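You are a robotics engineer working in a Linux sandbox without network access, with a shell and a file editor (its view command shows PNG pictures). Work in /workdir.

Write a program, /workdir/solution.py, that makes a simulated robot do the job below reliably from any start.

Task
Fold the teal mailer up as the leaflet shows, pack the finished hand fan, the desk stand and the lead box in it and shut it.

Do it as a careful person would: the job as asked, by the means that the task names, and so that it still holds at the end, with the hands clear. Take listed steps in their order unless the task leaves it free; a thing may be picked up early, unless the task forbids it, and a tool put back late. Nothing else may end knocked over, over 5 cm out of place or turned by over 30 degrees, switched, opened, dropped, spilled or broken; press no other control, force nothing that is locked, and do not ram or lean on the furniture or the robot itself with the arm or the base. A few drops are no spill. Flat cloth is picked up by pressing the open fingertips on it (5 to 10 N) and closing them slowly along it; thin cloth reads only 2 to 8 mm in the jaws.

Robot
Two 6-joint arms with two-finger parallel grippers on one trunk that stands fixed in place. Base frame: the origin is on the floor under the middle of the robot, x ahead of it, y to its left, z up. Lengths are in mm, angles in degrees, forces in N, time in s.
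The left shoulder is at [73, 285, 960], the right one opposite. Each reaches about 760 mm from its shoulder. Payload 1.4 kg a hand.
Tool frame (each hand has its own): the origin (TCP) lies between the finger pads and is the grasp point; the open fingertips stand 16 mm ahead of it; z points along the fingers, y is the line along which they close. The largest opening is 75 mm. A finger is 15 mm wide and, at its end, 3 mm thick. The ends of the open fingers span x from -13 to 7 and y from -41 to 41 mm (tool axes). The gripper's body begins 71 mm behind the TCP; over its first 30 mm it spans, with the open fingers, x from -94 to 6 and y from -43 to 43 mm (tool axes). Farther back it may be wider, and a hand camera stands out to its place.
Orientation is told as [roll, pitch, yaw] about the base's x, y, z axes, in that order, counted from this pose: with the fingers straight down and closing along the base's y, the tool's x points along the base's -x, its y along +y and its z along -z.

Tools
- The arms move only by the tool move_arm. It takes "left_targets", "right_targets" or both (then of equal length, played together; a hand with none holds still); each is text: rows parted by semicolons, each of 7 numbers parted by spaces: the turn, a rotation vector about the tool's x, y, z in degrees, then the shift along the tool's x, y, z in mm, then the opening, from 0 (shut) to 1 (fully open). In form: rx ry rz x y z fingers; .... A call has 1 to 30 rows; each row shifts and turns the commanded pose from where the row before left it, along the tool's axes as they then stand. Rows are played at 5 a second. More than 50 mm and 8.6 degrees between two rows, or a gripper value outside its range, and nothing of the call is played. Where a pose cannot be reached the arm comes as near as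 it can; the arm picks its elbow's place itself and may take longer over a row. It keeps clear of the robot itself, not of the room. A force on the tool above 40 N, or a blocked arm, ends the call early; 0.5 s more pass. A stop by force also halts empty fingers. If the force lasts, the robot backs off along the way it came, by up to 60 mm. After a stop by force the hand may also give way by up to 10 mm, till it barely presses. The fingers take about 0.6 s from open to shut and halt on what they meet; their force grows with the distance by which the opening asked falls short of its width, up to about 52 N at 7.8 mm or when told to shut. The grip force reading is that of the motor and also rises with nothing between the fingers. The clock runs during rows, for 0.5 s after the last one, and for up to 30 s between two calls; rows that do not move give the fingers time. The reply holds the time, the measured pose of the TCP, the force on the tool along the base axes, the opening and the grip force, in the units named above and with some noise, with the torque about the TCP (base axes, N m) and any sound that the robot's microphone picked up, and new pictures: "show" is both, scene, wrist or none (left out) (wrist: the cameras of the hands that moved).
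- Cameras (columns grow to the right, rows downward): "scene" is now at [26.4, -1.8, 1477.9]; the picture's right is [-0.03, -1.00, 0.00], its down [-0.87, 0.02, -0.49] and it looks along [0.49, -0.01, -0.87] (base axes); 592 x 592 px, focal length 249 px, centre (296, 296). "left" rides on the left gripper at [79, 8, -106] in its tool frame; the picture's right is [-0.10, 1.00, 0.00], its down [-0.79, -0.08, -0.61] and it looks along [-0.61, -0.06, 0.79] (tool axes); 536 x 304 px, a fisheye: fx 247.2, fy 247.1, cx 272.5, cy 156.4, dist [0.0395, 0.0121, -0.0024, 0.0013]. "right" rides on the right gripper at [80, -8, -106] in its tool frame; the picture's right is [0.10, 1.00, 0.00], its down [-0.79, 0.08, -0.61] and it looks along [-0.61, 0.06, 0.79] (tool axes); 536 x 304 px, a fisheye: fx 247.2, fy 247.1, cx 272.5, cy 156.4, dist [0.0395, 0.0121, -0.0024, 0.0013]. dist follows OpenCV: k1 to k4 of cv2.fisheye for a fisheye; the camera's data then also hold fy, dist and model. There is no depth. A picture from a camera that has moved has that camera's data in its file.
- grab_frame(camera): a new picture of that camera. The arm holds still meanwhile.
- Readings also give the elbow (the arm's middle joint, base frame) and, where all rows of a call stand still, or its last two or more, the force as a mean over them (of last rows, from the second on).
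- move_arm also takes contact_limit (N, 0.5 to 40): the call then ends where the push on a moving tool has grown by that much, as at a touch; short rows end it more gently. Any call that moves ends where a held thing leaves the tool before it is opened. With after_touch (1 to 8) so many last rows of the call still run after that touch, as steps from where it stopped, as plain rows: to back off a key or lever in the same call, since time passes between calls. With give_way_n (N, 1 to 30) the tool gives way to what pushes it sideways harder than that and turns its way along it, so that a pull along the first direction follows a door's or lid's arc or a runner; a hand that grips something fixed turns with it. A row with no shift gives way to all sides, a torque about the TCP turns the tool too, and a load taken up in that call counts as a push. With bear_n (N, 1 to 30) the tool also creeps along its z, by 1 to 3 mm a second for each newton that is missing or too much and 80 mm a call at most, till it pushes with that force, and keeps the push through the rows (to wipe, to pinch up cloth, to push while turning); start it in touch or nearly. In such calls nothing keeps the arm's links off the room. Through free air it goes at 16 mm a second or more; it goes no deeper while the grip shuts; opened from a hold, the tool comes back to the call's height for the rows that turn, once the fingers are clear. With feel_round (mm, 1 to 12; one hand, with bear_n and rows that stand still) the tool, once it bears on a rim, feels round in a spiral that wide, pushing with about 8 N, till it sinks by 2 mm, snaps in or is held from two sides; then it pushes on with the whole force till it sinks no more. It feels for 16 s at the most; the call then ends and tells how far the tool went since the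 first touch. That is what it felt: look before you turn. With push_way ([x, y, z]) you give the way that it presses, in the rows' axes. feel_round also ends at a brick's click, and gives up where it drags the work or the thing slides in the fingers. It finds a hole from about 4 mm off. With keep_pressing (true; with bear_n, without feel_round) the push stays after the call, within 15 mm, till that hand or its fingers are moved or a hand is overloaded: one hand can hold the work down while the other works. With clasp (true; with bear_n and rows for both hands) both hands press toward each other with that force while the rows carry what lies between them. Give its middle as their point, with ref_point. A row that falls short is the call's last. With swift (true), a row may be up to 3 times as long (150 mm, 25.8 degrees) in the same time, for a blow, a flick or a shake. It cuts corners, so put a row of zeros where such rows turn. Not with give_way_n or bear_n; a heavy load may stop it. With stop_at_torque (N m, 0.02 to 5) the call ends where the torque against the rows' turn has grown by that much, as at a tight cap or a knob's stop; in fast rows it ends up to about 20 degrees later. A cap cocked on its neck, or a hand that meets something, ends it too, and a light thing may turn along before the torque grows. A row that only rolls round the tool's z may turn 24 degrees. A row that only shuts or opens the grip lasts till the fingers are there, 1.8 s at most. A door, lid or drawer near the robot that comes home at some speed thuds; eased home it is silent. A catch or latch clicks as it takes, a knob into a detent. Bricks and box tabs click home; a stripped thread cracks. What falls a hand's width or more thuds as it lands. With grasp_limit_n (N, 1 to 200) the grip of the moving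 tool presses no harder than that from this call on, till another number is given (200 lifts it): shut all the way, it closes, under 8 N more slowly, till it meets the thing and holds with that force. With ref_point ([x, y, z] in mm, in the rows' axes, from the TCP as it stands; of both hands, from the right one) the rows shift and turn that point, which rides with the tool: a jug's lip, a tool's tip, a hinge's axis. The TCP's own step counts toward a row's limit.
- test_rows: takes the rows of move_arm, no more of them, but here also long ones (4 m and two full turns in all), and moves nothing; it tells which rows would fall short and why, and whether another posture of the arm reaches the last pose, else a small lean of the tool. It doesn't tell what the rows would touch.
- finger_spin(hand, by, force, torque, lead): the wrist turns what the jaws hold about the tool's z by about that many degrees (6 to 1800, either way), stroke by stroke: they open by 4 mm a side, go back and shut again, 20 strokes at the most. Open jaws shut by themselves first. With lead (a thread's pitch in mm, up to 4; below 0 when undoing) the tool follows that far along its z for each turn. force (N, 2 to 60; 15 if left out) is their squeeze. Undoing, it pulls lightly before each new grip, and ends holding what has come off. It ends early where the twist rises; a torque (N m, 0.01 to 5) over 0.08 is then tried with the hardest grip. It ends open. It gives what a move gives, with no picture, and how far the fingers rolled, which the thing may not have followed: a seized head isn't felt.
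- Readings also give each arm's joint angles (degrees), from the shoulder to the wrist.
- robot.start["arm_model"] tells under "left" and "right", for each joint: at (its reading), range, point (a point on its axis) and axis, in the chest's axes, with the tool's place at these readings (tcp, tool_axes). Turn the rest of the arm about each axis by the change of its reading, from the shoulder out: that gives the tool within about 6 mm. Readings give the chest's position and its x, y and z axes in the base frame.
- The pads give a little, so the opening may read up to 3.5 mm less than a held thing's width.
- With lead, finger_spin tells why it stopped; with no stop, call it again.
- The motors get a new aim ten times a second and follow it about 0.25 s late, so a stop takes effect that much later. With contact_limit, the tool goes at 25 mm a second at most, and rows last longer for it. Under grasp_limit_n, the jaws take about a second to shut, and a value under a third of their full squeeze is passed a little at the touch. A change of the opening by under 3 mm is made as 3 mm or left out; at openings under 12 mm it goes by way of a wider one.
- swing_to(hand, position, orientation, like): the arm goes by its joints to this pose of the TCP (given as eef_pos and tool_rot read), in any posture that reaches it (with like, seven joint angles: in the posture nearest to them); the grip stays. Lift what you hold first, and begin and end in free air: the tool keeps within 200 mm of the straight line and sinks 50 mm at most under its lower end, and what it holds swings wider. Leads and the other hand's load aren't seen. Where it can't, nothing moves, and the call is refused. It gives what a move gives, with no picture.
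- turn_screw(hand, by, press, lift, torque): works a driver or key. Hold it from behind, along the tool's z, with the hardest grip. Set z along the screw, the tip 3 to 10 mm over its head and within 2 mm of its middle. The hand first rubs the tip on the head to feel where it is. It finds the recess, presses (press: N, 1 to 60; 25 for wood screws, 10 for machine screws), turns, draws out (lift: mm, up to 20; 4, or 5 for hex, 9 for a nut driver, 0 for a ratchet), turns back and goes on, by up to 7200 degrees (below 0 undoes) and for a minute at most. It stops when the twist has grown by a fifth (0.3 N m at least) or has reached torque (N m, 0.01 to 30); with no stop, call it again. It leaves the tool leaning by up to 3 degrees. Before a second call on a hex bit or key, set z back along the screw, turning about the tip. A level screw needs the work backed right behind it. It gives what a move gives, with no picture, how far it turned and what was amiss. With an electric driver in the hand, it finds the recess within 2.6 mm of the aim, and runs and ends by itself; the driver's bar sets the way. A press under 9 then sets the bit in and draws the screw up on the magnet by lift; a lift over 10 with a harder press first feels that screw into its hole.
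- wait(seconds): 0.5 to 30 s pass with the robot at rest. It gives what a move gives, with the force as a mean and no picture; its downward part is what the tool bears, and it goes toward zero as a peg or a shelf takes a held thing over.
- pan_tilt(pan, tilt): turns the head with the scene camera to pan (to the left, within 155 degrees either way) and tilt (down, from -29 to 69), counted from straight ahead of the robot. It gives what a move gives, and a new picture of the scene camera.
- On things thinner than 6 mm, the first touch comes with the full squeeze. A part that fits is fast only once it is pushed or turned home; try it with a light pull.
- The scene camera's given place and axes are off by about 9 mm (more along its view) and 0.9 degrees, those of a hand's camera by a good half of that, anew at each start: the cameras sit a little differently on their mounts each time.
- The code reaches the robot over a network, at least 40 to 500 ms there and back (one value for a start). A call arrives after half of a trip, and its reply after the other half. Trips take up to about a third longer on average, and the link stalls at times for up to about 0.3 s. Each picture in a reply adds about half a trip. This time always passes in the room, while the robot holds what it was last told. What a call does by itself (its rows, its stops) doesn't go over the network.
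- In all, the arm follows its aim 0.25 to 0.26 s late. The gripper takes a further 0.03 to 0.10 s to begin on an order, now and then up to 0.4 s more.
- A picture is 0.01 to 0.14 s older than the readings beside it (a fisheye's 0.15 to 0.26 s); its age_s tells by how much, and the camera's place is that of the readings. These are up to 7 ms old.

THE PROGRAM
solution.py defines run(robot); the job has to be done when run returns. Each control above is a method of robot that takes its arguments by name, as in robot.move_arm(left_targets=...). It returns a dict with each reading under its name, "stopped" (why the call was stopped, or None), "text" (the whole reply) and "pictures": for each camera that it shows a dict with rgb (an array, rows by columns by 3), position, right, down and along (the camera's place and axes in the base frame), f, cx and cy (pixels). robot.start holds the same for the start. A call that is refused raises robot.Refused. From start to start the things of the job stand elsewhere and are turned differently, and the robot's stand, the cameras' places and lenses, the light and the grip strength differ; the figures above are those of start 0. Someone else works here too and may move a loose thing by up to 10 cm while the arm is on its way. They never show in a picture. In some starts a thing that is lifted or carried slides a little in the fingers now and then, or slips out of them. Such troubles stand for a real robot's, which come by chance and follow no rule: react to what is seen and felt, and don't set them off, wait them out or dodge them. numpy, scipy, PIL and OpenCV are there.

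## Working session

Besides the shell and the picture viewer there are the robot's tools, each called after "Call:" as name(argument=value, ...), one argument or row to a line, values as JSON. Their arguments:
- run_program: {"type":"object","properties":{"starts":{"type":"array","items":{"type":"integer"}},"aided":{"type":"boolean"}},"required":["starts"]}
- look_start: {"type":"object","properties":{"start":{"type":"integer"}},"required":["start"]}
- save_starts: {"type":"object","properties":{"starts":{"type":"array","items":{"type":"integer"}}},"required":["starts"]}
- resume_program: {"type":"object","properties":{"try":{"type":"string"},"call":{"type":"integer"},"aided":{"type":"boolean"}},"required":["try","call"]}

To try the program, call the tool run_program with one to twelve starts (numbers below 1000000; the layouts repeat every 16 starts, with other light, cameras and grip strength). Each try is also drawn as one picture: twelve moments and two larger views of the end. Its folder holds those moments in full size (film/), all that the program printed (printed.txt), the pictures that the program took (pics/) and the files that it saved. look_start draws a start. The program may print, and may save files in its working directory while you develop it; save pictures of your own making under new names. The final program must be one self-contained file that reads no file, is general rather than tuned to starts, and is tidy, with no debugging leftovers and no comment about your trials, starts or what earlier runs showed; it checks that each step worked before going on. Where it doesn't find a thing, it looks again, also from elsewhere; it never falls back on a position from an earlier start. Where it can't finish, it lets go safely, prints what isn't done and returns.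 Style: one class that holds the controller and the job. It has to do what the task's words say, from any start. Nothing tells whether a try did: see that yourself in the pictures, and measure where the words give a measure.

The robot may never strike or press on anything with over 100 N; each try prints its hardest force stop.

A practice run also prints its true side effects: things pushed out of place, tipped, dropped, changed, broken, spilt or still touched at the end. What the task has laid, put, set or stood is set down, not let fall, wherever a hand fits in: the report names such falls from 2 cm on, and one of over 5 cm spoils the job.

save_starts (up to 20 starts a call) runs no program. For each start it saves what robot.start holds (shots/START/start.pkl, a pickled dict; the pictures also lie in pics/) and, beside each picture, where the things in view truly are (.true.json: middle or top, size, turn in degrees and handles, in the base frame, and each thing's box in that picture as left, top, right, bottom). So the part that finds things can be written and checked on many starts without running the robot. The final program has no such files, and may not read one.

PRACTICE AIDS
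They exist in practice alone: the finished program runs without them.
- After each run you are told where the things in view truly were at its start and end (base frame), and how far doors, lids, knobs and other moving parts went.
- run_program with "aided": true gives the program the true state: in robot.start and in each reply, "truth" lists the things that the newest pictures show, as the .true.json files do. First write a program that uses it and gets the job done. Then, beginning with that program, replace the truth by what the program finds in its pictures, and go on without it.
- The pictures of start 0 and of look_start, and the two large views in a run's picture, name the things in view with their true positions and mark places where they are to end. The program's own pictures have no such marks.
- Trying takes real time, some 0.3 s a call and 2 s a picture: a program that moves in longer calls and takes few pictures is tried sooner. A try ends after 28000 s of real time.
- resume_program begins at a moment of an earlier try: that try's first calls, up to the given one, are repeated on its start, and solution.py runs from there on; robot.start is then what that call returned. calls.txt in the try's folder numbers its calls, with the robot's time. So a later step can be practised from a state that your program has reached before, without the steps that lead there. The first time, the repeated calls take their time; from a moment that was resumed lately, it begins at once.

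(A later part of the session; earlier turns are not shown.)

```bash
cd /workdir; cat dev/g4.py; cat dev/g7.py
```

```text
    # ------------------------------------------------------------------ the things

    def travel(self, hand, *points, **options):
        """Go through waypoints in straight lines, turning the hand the way that its joints allow."""
        way, (p0, R0) = [], self.goal[hand]
        for p, R, *rest in points:
            q0, q1 = self.joints_for(hand, p0, R0), self.joints_for(hand, p, R)
            if abs(q1[5] - q0[5]) > 70:
                way += [(p0 + t * (p - p0), forward(hand, q0 + t * (q1 - q0))[1], *rest) for t in (1 / 3, 2 / 3)]
            way.append((p, R, *rest))
            p0, R0 = p, R
        return self.move(**{hand: way}, **{'step': 35, **options})

    @staticmethod
    def grasp(name, flip, pitch, roll):
        """The TCP's pose in a thing's own frame; the fan's x points to the end of its handle."""
        R = turn(X, roll) @ turn(Z, 180 * flip) @ turn(Y, pitch) @ DOWN
        along = max(2, -8 + 38 * math.tan(math.radians(38 + pitch if flip else -pitch))) if name == FAN else 0
        return vec(along, 0, 7 + (12 if name == FAN else 3) * abs(sind(roll))) - 16 * R[:, 2], R

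    def reaches(self, name, way, place, axes):
        """Whether the arm gets to a thing that lies so, with this way (flip, pitch, roll) of holding it."""
        p, R = self.grasp(name, *way)
        p, R = place + axes @ p, axes @ R
        if (name, way) in self.awkward or (p + HAND_CORNERS @ R.T)[:, 2].min() < TABLE + 20 or off_trunk(p, R) < 20:
            return False
        return min(slack(TAKER[name], p - self.error[TAKER[name]][6:9] + up * Z, R) for up in (0, 60)) > 6

    def packing_grasp(self, name, place, axes):
        """The way to hold a thing that lies so for laying it in the box; None where the arm cannot."""
        pitch = 0 if name == FAN else -20
        return next((way for way in ((0, pitch, 0), (1, pitch, 0)) if self.reaches(name, way, place, axes)), None)

    def take(self, name, way):
        """Pick a thing up; where that fails, its place is known anew."""
        def above(back, up=0):
            (place, axes), (p, R) = self.places[name], self.grasp(name, *way)
            return place + axes @ (p - back * R[:, 2] + up * Z), axes @ R

        def stayed(limit):
            place, axes = self.places[name]
            return (self.refit(name, self.shot(hand)) and np.linalg.norm(self.places[name][0] - place) < limit
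                    and np.linalg.norm(to_rotvec(self.places[name][1] @ axes.T)) < limit)

        hand, opening, hover = TAKER[name], (WIDTH[name] + (13 if name in self.cramped else 28)) / 75, above(60, 20)
        reply = self.travel(hand, (*hover, 1.0, np.zeros(3)), hover)
        if not reply['stopped'] and stayed(25):
            p, R = above(0)
            reply = self.move(**{hand: [(*above(45, 5), opening), (p, R)]}, step=10, insist=False, contact_limit=12)
            if reply['stopped']:
                self.cramped ^= {name}
            elif stayed(11):
                self.settle(hand)
                self.move(**{hand: [(p, R, 0)] * 5}, grasp_limit_n=SQUEEZE[name])
                self.note_step('shut', hand)
                self.carried, self.seat = name, self.grasp(name, *way)
                if self.holds(name) and self.bear(name, (p + LIFT * Z, R), step=12):
                    return True
                self.carried = None
                if self.reading[hand + '_opening'] > 15:
                    self.move(**{hand: [(p, R)]}, step=8, insist=False, contact_limit=6)
                self.move(**{hand: [(*self.goal[hand], opening)] * 3})
            self.move(**{hand: [hover]}, step=20)
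        if 'out of reach' in reply['text']:
            self.awkward.add((name, way))
        self.search(name)
        return False

    def holds(self, name):
        return -6 < self.reading[TAKER[name] + '_opening'] - WIDTH[name] < 8

    def bear(self, name, *points, **options):
        """Carry a thing through waypoints; tells whether it is still in the hand."""
        reply = self.travel(TAKER[name], *points, **options)
        return self.holds(name) and 'left the tool' not in (reply['stopped'] or '')

    def in_the_way(self, name):
        """The map of where a thing would hinder the mailer or the hands that slide and fold it."""
        if 'left_inner' in self.angles:
            return grown(footprint(self.mailer()), 16)
        swept = placed(folded({}), self.work, np.eye(3))
        for t in np.linspace(0, 1, 7):
            swept += placed(folded({}), self.origin + t * (self.flat_place() - self.origin),
                            turn(Z, self.yaw * (1 - t)))
        ahead, wide, narrow = (85, 430, 245) if name == FAN else (80, 372, 200)
        hands = [block(-400, ahead, -wide, wide), block(0, 300, -narrow, narrow)]
        return footprint(placed(hands, self.work, np.eye(3))) | grown(footprint(swept), 4)

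    def flat_place(self):
        """Where the blank has room while its lid still lies on the table."""
        return np.minimum(self.work, (self.far - 326, 999, TABLE))

    def parking(self, name):
        """A way to hold a thing, and a pose out of the way to which that takes it and from which it can be packed."""
        taken = grown(self.in_the_way(name), 3) | ~grown(self.free, -4) | grown(footprint(self.others(name)), 6)
        folded_up = 'left_inner' in self.angles
        best, spots = np.linalg.norm(GROUND - (450, 320 * SIDE[TAKER[name]], TABLE), axis=-1), []
        fingers = block(-20, 20, -WIDTH[name] / 2 - 16, WIDTH[name] / 2 + 16)
        for yaw in range(-180, 180, 15):
            room = cv2.filter2D(taken.astype(np.float32), -1, stencil(SHAPES[name] + [fingers], yaw)) < 0.5
            far = np.where(room, best, np.inf)
            spot = GROUND.reshape(-1, 3)[far.argmin()], turn(Z, yaw)
            way = self.packing_grasp(name, *spot)
            if room.any() and (way or not folded_up):
                spots.append((far.min() + 25 * abs(sind(yaw)) + (40 * way[0] * (name == FAN) if way else 1000),
                              yaw, spot))
        spots = [spot for _, _, spot in sorted(spots)]
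        ways = sorted(itertools.product((0, 1), range(-50, 51, 5), range(-25, 26, 5)),
                      key=lambda way: 12 * way[0] * (name == FAN) + abs(way[1] + 5) + 1.5 * abs(way[2]))
        return next(((way, spot) for way in ways if self.reaches(name, way, *self.places[name])
                     for spot in spots if self.reaches(name, way, *spot)), None)

    def look_at_seat(self, name):
        """See how a carried thing sits in the fingers; tells by how many degrees it has turned in them."""
        def seat(x):
            return start[0] + (x[0], 0, x[1]), turn(Y, x[2]) @ start[1]

        def solids(x):
            axes = R @ seat(x)[1].T
            return placed(SHAPES[name], p - axes @ seat(x)[0], axes)

        hand, start = TAKER[name], self.seat
        picture = self.shot(hand)
        p, R = self.true_pose(hand, picture['joints'], self.error[hand], picture['lag'])
        x, shown, belied = fit_shape(picture, 'lilac', solids, np.zeros(3), vec(8, 3, 6),
                                     grown(self.covered(picture, self.others(name)), 8))
        self.seated(name, x, shown, belied, solids, (p, R))
        if shown < 0.15 or belied > 0.45 * shown:
            return 0.0
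        self.seat = seat(x)
        return abs(x[2])

    def carrying(self, place, axes, opening=0.0, push=(0, 0, 0)):
        """The waypoint that has the carried thing at this pose."""
        return place + axes @ self.seat[0], axes @ self.seat[1], opening, vec(*push)

    def put_down(self, name, place, axes):
        """Set the carried thing on the table, and look where it has come to lie."""
        hand, way = TAKER[name], self.carrying
        arrived = self.bear(name, way(place + LIFT * Z, axes), step=28)
        if arrived:
            self.look_at_seat(name)
            arrived = (self.bear(name, way(place + 12 * Z, axes), step=12)
                       and self.bear(name, way(place - Z, axes, push=-1.5 * Z), step=5))
        self.carried, self.places[name] = None, (place, axes)
        if arrived:
            p, R, *_ = way(place, axes)
            self.move(**{hand: [way(place, axes)] + [(p + Z, R, (WIDTH[name] + 28) / 75)] * 3})
            self.move(**{hand: [(p - 60 * R[:, 2] + 20 * Z, R, 1), ()]}, step=20)
        if not (arrived and self.refit(name, self.shot(hand))):
            self.search(name)

    def set_aside(self, name):
        """Move a thing out of the way, turned so that it is easy to take from there; tells whether there was room."""
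        plan = self.parking(name)
        if plan is None:
            return False
        self.debug('aside', name, plan[0], self.places[name][0], plan[1][0], round(to_rotvec(plan[1][1])[2]))
        if self.take(name, plan[0]):
            self.put_down(name, *plan[1])
        self.note_step('aside', TAKER[name])
        return True

    def clear_room(self):
        """Set aside the things that lie where the mailer is to be folded."""
        for _ in range(12):
            names = [name for name in SHAPES if (footprint(self.thing(name)) & self.in_the_way(name)).sum() > 3]
            if not names:
                return
            if not any(self.set_aside(name) for name in names):
                break
        raise RuntimeError('there is no room to fold the mailer')

    def lay(self, name, flip):
        """Lay the carried thing in the box: the fan along the front wall, the others along the back wall.

        The hand leans toward the robot on its way, to keep clear of the lid.
        """
        def way(x, y, z, tilt, opening=0.0, push=(0, 0, 0)):
            return self.carrying(self.to_base((x, y, z)), self.axes() @ turn(Y, -tilt) @ level, opening, push)

        hand, side, (x, y) = TAKER[name], SIDE[TAKER[name]], BERTH[name]
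        level, opening = turn(Z, 180 * flip - 90 * side), (WIDTH[name] + (3 if name == FAN else 9)) / 75
        if name == FAN:
            over = [(-12, 235, 95, 13), (-10, y, 95, 13)]
            down = [(-12, y, 72, 10), (-18, y, 44, 5), (-20, y, 26, 3), (x, y, 13, 1)]
            rest, away = (x, y, 3, 0), [(x, y, 40, 4), (x, y, 100, 13)]
        else:
            over, down = [(-15, -190, 90, 15), (-10, y, 90, 28), (14, y, 60, 28)], [(x - 2, y, 26, 28)]
            rest, away = (x, y, 12, 28), [(30, y, 40, 28), (-5, y, 100, 28)]
        start, axes = self.to_box(self.places[name][0]), self.places[name][1]
        height = 92 if abs(start[0]) < 64 and abs(start[1]) < 113 else 45
        out = [self.carrying(self.to_base((start[0], across, height)), axes)
               for across in (start[1], side * max(side * start[1], 300))]
        beside = -12, 300 * side, 45, 0
        if not self.bear(name, *out, way(*beside)):
            return
        for _ in range(3):
            self.locate()
            if self.look_at_seat(name) > 14:
                break
            if not self.bear(name, *[way(*point) for point in over]):
                return
            self.settle(hand)
            self.note_step('over', hand, cam=1)
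            self.items()
            if not (self.bear(name, *[way(*point) for point in down], step=11)
                    and self.bear(name, way(*rest, push=-2 * Z), step=5)):
                return
            self.note_step('down', hand)
            if self.pose(hand)[0][2] < way(*rest)[0][2] + 9:
                self.carried, self.places[name] = None, (self.to_base((x, y, 0)), self.axes() @ level)
                self.move(**{hand: [way(*rest, opening)] * 3 + [way(*point, opening) for point in away]}, step=16)
                self.go(hand, ((-40, 190, 120), (0, 18, 70)), ((-30, 280, 130), (0, 10, 70)), step=35)
                return
            if not self.bear(name, *[way(*point) for point in (down[0], *over[::-1], beside)], step=20):
                return
        if height > 90:
            self.put_down(name, self.to_base((-12, 300 * side, 0)), self.axes() @ level)
        elif self.bear(name, out[-1]):
            self.put_down(name, *self.places[name])

    def in_berth(self, name):
        """Whether a thing lies in its part of the box."""
        corners = self.to_box(np.vstack(self.thing(name)))
        low, high = (-70, 32) if name == FAN else (8, 72)
        return low < corners[:, 0].min() and corners[:, 0].max() < high and np.abs(corners[:, 1]).max() < 108

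    def pack(self, name):
        """Take a thing and lay it in the box, till it is seen to lie there."""
        for _ in range(8):
            if self.in_berth(name):
                return
            way = self.packing_grasp(name, *self.places[name])
            if way is None:
                if not self.set_aside(name):
                    break
            elif self.take(name, way):
                self.lay(name, way[0])
                lost, self.carried = self.carried, None
                picture = self.shot('scene')
                self.locate(picture)
                if lost or not self.refit(name, picture):
                    self.search(name)
                self.items()
        raise RuntimeError(f'the {name} could not be packed')

    # ------------------------------------------------------------------ the job

    def prepare(self):
        """Calibrate, clear the table where the mailer is to be folded, and slide it there."""
        for hand in HANDS:
            self.swing(hand, vec(240, 430 * SIDE[hand], 960), DOWN)
        if not any(self.calibrate() for _ in range(3)):
            raise RuntimeError('the cameras could not be calibrated on the mailer')
        self.survey()
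        self.mark('surveyed')
        self.clear_room()
        self.rise(*HANDS)
        self.park(*HANDS)
        self.locate()
        self.mark('cleared')
        self.place_box(self.flat_place())

    def fold_walls(self):
        self.raise_back_wall(self.first)
        self.overbend_back_wall(self.first)
        self.mark('back wall')
        self.raise_front_wall(OTHER[self.first])
        self.shift_box(*self.work[:2] - (10, 0))

    def fold_sides(self):
        first, second = self.first, OTHER[self.first]
        self.fold_ears(first)
        self.dress_back_wall(first)
        self.roll_side_wall(first)
        self.click_side_wall(first)
        self.mark('first side')
        self.hand_over(first)
        self.fold_ears(second)
        self.roll_side_wall(second)
        self.click_side_wall(second)
        self.follow_grip()
        self.leave_side_wall(*HANDS)
        self.angles.update(front=90, back=89, lid=1, flap=1, left_wing=2, right_wing=2)
        if not self.locate():
            raise RuntimeError('the box does not stand as it should')
        self.note_step('sides left', 'left')
        for hand in HANDS:
            self.press_side_wall(hand)

    def pack_things(self):
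        for name in (STAND, LEAD_BOX, FAN):
            self.pack(name)

    def shut(self):
        for _ in range(3):
            self.hold_side_wall('right')
            self.shift_box(min(440, self.far - 215), -25)
            self.fold_flap('left')
            self.leave_side_wall('right')
            self.mark('flap')
            self.fold_wings()
            self.mark('wings')
            if self.tuck_wings():
                self.mark('wings in')
                return self.shut_lid()
        raise RuntimeError('the wings do not go into the box')

    def let_go_of_all(self):
        """Set down what is carried, open both hands and take them away."""
        if self.carried:
            hand = TAKER[self.carried]
            p, R = self.goal[hand]
            self.move(**{hand: [(p * (1, 1, 0) + (TABLE + 20) * Z, R)]}, step=8, insist=False, contact_limit=6)
            self.carried = None
        self.move(**{hand: [(*self.pose(hand), min(1, self.reading[hand + '_opening'] / 75 + 0.3), np.zeros(3))] * 3
                     for hand in HANDS})
        self.move(**{hand: [(p - 60 * R[:, 2], R)] for hand in HANDS for p, R in [self.goal[hand]]}, step=15)
        self.rise(*HANDS)

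    def do_job(self):
        """Go through the steps; where one cannot be done, let go and tell what is left."""
        steps = [('find the mailer and make room for it', self.prepare),
                 ('fold up the back and front walls', self.fold_walls),
                 ('fold in the ears and the side walls', self.fold_sides),
                 ('pack the desk stand, the lead box and the hand fan', self.pack_things),
                 ('tuck in the wings and the flap and shut the lid', self.shut)]
        try:
            while steps:
                steps[0][1]()
                self.mark(steps[0][1].__name__)
                steps.pop(0)
            print('The mailer is folded, packed and shut.')
        except Exception as trouble:
            self.traced(trouble)
            print(f'Stopped: {trouble}. Not done: ' + '; '.join(what for what, _ in steps) + '.')
            with contextlib.suppress(RuntimeError, self.robot.Refused):
                self.let_go_of_all()
        with contextlib.suppress(RuntimeError, self.robot.Refused):
            self.rise(*HANDS)
            self.park(*HANDS)
```

```bash
cd /workdir; cat dev/g0.py | head -330
```

```text
"""Fold the teal mailer, pack the fan, the desk stand and the lead box in it, and shut it.

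Lengths are in mm and angles in degrees.  The box frame has its origin on the table under the
middle of the mailer's floor, x toward the lid, y to the left and z up.
"""
import contextlib
import itertools
import math
import re

import cv2
import numpy as np
from scipy.ndimage import map_coordinates
from scipy.spatial.transform import Rotation

HANDS = ('left', 'right')
SIDE = {'left': 1, 'right': -1}
OTHER = {'left': 'right', 'right': 'left'}
X, Y, Z = np.eye(3)
TIP, OUTER_TIP = (0, 0, 16), (0, 37.5, 16)                   # spots of the left tool
HAND_CORNERS = np.array([(-95, -45, -50), (-95, 45, -50), (105, 0, -106), (-73, 0, -150)])
BODY = (860, 875), (168, 105)                                # how far ahead the robot's trunk ends, by height
DOWN = np.diag([-1.0, 1.0, -1.0])
CHEST = np.array([60, 0, 960.0])
TABLE = 740.0
CARD = 3.0
FRONT_CREASE = np.array([-64, 0, 1.5])

JOINT_RANGE = np.array([[-148, 173], [-88, 118], [2, 175], [-88, 88], [2, 178], [-118, 118]], float)
STIFFNESS = np.radians([75, 75, 75, 14, 12, 10])            # N m per degree
FRICTION = np.array([[0.27, 0.2, 0.15, 1.1, 0.75, 0.9],      # degrees that a moving joint trails,
                     [0, 0.26, 0.32, 1.0, 0, 0]])           # and how that grows with its load
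SAG = np.array([0, 0.17, -0.09, 0.75, 0.6, 1.9])            # of the links below their motors, degrees per N m
PLAY = np.array([0.48, 0.1, 0.12, 0.52, 0.5, 0.71])          # the share of a motor's lag that its link adds

# One half of the flat blank's outline, from the thumb notch round to the middle of the tuck flap.
OUTLINE = [(-128.3, 10), (-128.3, 109.8), (-125.8, 109.8), (-125.8, 144), (-112, 170), (-70, 170),
           (-65.5, 170), (-65.5, 179.5), (-61.5, 179.5), (-59, 249), (59, 249), (61.5, 179.5),
           (65.5, 179.5), (65.5, 170), (70, 170), (112, 170), (125.8, 144), (125.8, 109.8),
           (129, 109.8), (129, 101.7), (133, 101.7), (137.5, 116), (147, 131), (165, 147.5),
           (185, 158), (228, 158), (249, 101.7), (253.7, 101.7), (253.7, 98), (297, 98), (308, 93),
           (312, 83), (312, 0)]
BLANK = np.array(OUTLINE + [(x, -y) for x, y in OUTLINE[-2::-1]], float)

FAN, STAND, LEAD_BOX = 'hand fan', 'desk stand', 'lead box'
TAKER = {FAN: 'left', STAND: 'right', LEAD_BOX: 'right'}
WIDTH = {FAN: 42, STAND: 36, LEAD_BOX: 36}                   # where they are held
SQUEEZE = {FAN: 35, STAND: 18, LEAD_BOX: 18}
BERTH = {FAN: (-17, 0), STAND: (42, 47), LEAD_BOX: (42, -47)}    # their places in the box
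LIFT = 42                                                    # how high they are carried over the table

CELL = 4.0                                                   # of the maps of the table
GROUND = np.stack(np.broadcast_arrays(np.arange(-60, 980, CELL)[:, None], np.arange(-700, 700, CELL), TABLE), -1)


def vec(*values):
    return np.array(values, float)


def unit(v):
    return np.asarray(v, float) / np.linalg.norm(v)


def turn(axis, degrees):
    return Rotation.from_rotvec(unit(axis) * math.radians(degrees)).as_matrix()


def from_rotvec(degrees):
    return Rotation.from_rotvec(np.radians(degrees)).as_matrix()


def to_rotvec(matrix):
    return np.degrees(Rotation.from_matrix(matrix).as_rotvec())


def sind(degrees):
    return math.sin(math.radians(degrees))


def cosd(degrees):
    return math.cos(math.radians(degrees))


def between(a, b, share):
    """The pose that lies this share of the way from one pose (place, axes) to another."""
    return a[0] + share * (b[0] - a[0]), a[1] @ from_rotvec(share * to_rotvec(a[1].T @ b[1]))


def apart(a, b):
    """The distance and the angle between two poses."""
    return vec(np.linalg.norm(b[0] - a[0]), np.linalg.norm(to_rotvec(a[1].T @ b[1])))


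def off_trunk(p, R):
    """How far a hand at this pose is in front of the robot's trunk."""
    x, _, z = (p + HAND_CORNERS @ R.T).T
    return (x - np.interp(z, *BODY)).min()


def as_rows(path):
    """The text of the rows that lead through poses (place, axes, opening) from the first one on."""
    steps = ((*to_rotvec(a[1].T @ b[1]), *(b[0] - a[0]) @ a[1], b[2]) for a, b in zip(path, path[1:]))
    return '; '.join(' '.join(f'{value:.3f}' for value in step) for step in steps)


def leaning(out, near=0.0, yaw=0.0):
    """The left tool's axes when it leans outward and toward the robot, with its camera turned outward."""
    return from_rotvec(vec(-out, -near, 0)) @ turn(Z, -yaw) @ DOWN


def forward(hand, q):
    """The TCP's place and axes at these six joint angles, and the Jacobian there (m, rad)."""
    s = SIDE[hand]
    points = np.array([[60, 0, 960], [80, 0, 960], [80, 0, 1224], [325, 0, 1284], [399, 0, 1284],
                       [399, 0, 1284]], float) + 300 * s * Y
    axes = np.array([-s * Z, Y, Y, Y, s * Z, -s * X])
    turns = from_rotvec(axes * (q - vec(0, 0, 90, 0, 90, 0))[:, None])
    R, p = np.eye(3), np.zeros(3)
    for i in range(6):
        shift = points[i] - turns[i] @ points[i]
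        points[i], axes[i] = R @ points[i] + p, R @ axes[i]
        p, R = R @ shift + p, R @ turns[i]
    p = R @ vec(565.3, 300 * s, 1240) + p
    return p, R @ np.column_stack([-Z, Y, X]), np.vstack([np.cross(axes, p - points).T / 1000, axes.T])


def inverse(hand, p, R):
    """The six joint angles for a pose of the TCP, or None where it is out of reach."""
    s = SIDE[hand]
    wrist = p - 166.3 * R[:, 2] - 44 * R[:, 0] - vec(60, 300 * s, 960)
    yaw = math.atan2(wrist[1], wrist[0])
    ahead, across = vec(math.cos(yaw), math.sin(yaw), 0), vec(-math.sin(yaw), math.cos(yaw), 0)
    pitch = math.atan2(-R[2, 2], R[:, 2] @ ahead)
    link = ahead * math.cos(pitch) - Z * math.sin(pitch)
    reach, height = (wrist - 74 * link) @ ahead - 20, (wrist - 74 * link)[2]
    upper, fore, span = 264.0, math.hypot(245, 60), math.hypot(reach, height)
    if not upper - fore < span < upper + fore:
        return None
    lift = math.atan2(height, reach) + math.acos((upper ** 2 + span ** 2 - fore ** 2) / (2 * upper * span))
    slope = math.atan2(height - upper * math.sin(lift), reach - upper * math.cos(lift)) - math.atan2(60, 245)
    level = np.cross(across, link)
    roll = math.atan2(R[:, 0] @ np.cross(R[:, 2], level), R[:, 0] @ level)
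    swing = math.asin(np.clip(R[:, 2] @ across, -1, 1))
    bend = (pitch + slope + math.pi) % (2 * math.pi) - math.pi
    return np.degrees([-s * yaw, math.pi / 2 - lift, lift - slope, bend, math.pi / 2 + s * swing, -s * roll])


def slack(hand, p, R):
    """How many degrees the nearest joint is from the end of its range at a pose."""
    q = inverse(hand, p, R)
    if q is None:
        return -99.0
    return float(min((q - JOINT_RANGE[:, 0]).min(), (JOINT_RANGE[:, 1] - q).min(), q[2] - 22))


def within_reach(hand, p, R):
    """This pose, or the nearest one that the arm reaches by leaning the tool about its fingertips."""
    across = np.cross(Z, p - vec(60, 300 * SIDE[hand], 0))
    for lean in sorted(range(-40, 41, 2), key=abs):
        leaned = turn(across, lean) @ R
        place = p + 16 * (R - leaned)[:, 2]
        if slack(hand, place, leaned) > 3:
            return place, leaned
    raise RuntimeError(f'the {hand} hand cannot reach {np.round(p)}')


def project(picture, place, axes, points):
    """Pixels of points for a camera at this place, with these axes (right, down, along)."""
    d = (points - place) @ axes
    if 'dist' not in picture:
        return d[..., :2] / np.maximum(d[..., 2:], 1.0) * picture['f'] + vec(picture['cx'], picture['cy'])
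    r = np.hypot(d[..., 0], d[..., 1]) + 1e-9
    t = np.arctan2(r, d[..., 2])
    bent = t * np.polyval([*picture['dist'][::-1], 1], np.minimum(t, 1.5) ** 2)
    return d[..., :2] * (bent / r)[..., None] * vec(picture['f'], picture['fy']) + vec(picture['cx'], picture['cy'])


def sample(image, pixels):
    return map_coordinates(image, [pixels[..., 1] - 0.5, pixels[..., 0] - 0.5], order=1, cval=np.nan)


def colours(picture):
    """How teal, how bright and how blue each pixel is."""
    r, g, b = np.moveaxis(cv2.GaussianBlur(picture['rgb'].astype(np.float32), (0, 0), 0.7), -1, 0)
    return (g - r) / (g + r + 20), (r + g + b) / 3, (b - g) / (b + g + 20)


def camera_axes(picture):
    u, _, v = np.linalg.svd(np.column_stack([picture['right'], picture['down'], picture['along']]))
    return u @ v


def along_polygon(corners, spacing):
    """Points along a polygon's longer sides, and the sides' directions there."""
    points, ways = [], []
    for a, b in zip(corners[:-1], corners[1:]):
        count = int(np.linalg.norm(b - a) / spacing - 0.4)
        points += [a + (b - a) * (i + 0.5) / count for i in range(count)]
        ways += [unit(b - a)] * max(count, 0)
    return np.array(points), np.array(ways)


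def prism(outline, low=0.0, high=CARD):
    return np.array([(x, y, z) for z in (low, high) for x, y in outline], float)


def block(x0, x1, y0, y1, low=0.0, high=CARD):
    return prism([(x0, y0), (x1, y0), (x1, y1), (x0, y1)], low, high)


def panel_list():
    """Each panel's name, the panel that it hangs on, a point of its crease, the crease's axis and its shape."""
    flap = [(253.7, 98), (297, 98), (308, 93), (312, 83)]
    ear = prism([(67, 109.8), (125.8, 109.8), (125.8, 144), (112, 170), (67, 170)])
    wing = prism([(133, 101.7), (137.5, 116), (147, 131), (165, 147.5), (185, 158), (228, 158), (249, 101.7)])
    panels = [('floor', None, (64, 0), Y, block(-64, 64, -113.3, 113.3)),
              ('front', 'floor', (-64, 0), Y, block(-128.3, -64, -109.8, 109.8)),
              ('back', 'floor', (64, 0), -Y, block(64, 129, -109.8, 109.8)),
              ('lid', 'back', (129, 0), -Y, block(129, 253.7, -101.7, 101.7)),
              ('flap', 'lid', (253.7, 0), -Y, prism(flap + [(x, -y) for x, y in flap[::-1]]))]
    for hand, s in SIDE.items():
        panels += [(f'{hand}_{name}', parent, (0, s * y), s * X, shape * (1, s, 1)) for name, parent, y, shape in (
            ('front_ear', 'front', 109.8, ear * (-1, 1, 1)), ('back_ear', 'back', 109.8, ear),
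            ('outer', 'floor', 113.3, block(-65.5, 65.5, 113.3, 178.3)),
            ('top', hand + '_outer', 178.3, block(-61.5, 61.5, 178.3, 185)),
            ('inner', hand + '_top', 185, block(-60, 60, 185, 249)), ('wing', 'lid', 101.7, wing))]
    return panels


PANELS = panel_list()

# The things as convex solids; the fan's x points to the end of its handle.
SHAPES = {FAN: [prism([(35 * cosd(a) - 52.5, 35 * sind(a)) for a in range(0, 360, 30)], 0, 44)]
          + [block(x, x + 36, -21, 21, 0, 28) for x in (-20.5, 15.5, 51.5)],
          STAND: [block(-34, 34, -19, 19), block(-25, 25, -18, 18, 0, 26)],
          LEAD_BOX: [block(-37.5, 37.5, -18, 18, 0, 22)]}


def folded(angles):
    """The mailer's panels in the box frame; the floor's angle tips it about the back wall's crease."""
    frames, solids = {None: (np.zeros(3), np.eye(3))}, []
    turns = from_rotvec([axis * angles.get(name, 0.0) for name, _, _, axis, _ in PANELS])
    for (name, parent, crease, _, shape), T in zip(PANELS, turns):
        (p, R), crease = frames[parent], vec(*crease, CARD / 2)
        p, R = frames[name] = p + R @ (crease - T @ crease), R @ T
        solids.append(shape @ R.T + p)
    return solids


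def placed(solids, place, axes):
    return [solid @ axes.T + place for solid in solids]


def paint(outlines, shape):
    """A mask of the convex hulls of these sets of (column, row) points."""
    mask = np.zeros(shape, np.uint8)
    for outline in outlines:
        points = np.round((np.clip(outline, -3000, 3000) - 0.5) * 16).astype(np.int32)
        cv2.fillConvexPoly(mask, cv2.convexHull(points), 1, shift=4)
    return mask


def grown(mask, cells):
    """A mask widened by so many cells, or narrowed where that is below zero."""
    disc = cv2.getStructuringElement(cv2.MORPH_ELLIPSE, (2 * abs(round(cells)) + 1,) * 2)
    return (cv2.dilate if cells > 0 else cv2.erode)(mask.astype(np.uint8), disc) > 0


def footprint(solids):
    """The cells of the table's map that lie under these solids."""
    return paint([(solid - GROUND[0, 0])[:, 1::-1] / CELL + 0.5 for solid in solids], GROUND.shape[:2]) > 0


def stencil(solids, yaw):
    """The footprint of solids round the origin, as a kernel for the table's map."""
    half = int(max(np.abs(solid[:, :2]).max() for solid in solids) * 1.42 / CELL) + 6
    outlines = [solid[:, 1::-1] / CELL + half + 0.5 for solid in placed(solids, 0, turn(Z, yaw))]
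    return paint(outlines, (2 * half + 1,) * 2).astype(np.float32)


def best_match(ground, solids, yaws):
    """The score, place and yaw at which solids best cover what is marked on a map, and nothing round it is."""
    best = (-1.0,)
    for yaw in yaws:
        shape = stencil(solids, yaw)
        score = cv2.filter2D(ground.astype(np.float32), -1, (1.5 * shape - 0.5 * grown(shape, 4)) / shape.sum(),
                             borderType=cv2.BORDER_CONSTANT)
        best = max(best, (score.max(), score.argmax(), yaw))
    return best[0], GROUND.reshape(-1, 3)[best[1]].copy(), float(best[2])


def fit_shape(picture, colour, solids, guess, spread, ignore=None):
    """The parameters at which solids(parameters) cover what has this colour in a picture.

    Also gives the share of the shape that shows in that colour, and the share that is belied.
    """
    fine, coarse = (3, 1) if picture['name'] == 'scene' else (1, 2)
    share, known = picture[colour]
    pixels = project(picture, *picture['view'], np.vstack(solids(guess)))
    size = np.array(known.shape[::-1])
    low = np.clip(pixels.min(0) - 28 * coarse, 0, size - 8).astype(int)
    count = np.maximum((np.minimum(pixels.max(0) + 28 * coarse, size) - low) // coarse, 4).astype(int)
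    window = np.s_[low[1]:low[1] + count[1] * coarse, low[0]:low[0] + count[0] * coarse]

    def shrunk(image):
        return cv2.resize(image.astype(np.float32), tuple(count), interpolation=cv2.INTER_AREA)

    def drawn(x):
        parts = solids(x)
        points = (project(picture, *picture['view'], np.vstack(parts)) - low) * fine
        return shrunk(paint(np.split(points, np.cumsum([len(p) for p in parts[:-1]])), count[::-1] * coarse * fine))

    share, known = shrunk(share[window]), shrunk((known if ignore is None else known & ~ignore)[window])
    x = guess
    for blur in (8, 8, 6, 6, 4, 4, 3, 2, 1.5, 1, 1):
        def misses(image):
            return cv2.GaussianBlur(image * known, (0, 0), blur)[::int(blur), ::int(blur)].ravel() * int(blur)

        now, steps = drawn(x), np.diag(spread * (0.06 + 0.03 * blur))
        slope = np.array([misses(drawn(x + step) - drawn(x - step)) for step in steps]) / (0.12 + 0.06 * blur)
        change = np.linalg.solve(slope @ slope.T + 2 * np.eye(len(x)),
                                 slope @ misses(share - now) + 2 * (guess - x) / spread)
        x = x + spread * change / max(1.0, np.abs(change).max())
    now = drawn(x)
    near = grown(now > 0.5, 6)
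    return x, (now * known * share).sum() / (now.sum() + 1), (np.abs(now - share) * known)[near].sum() / (now.sum() + 1)
```

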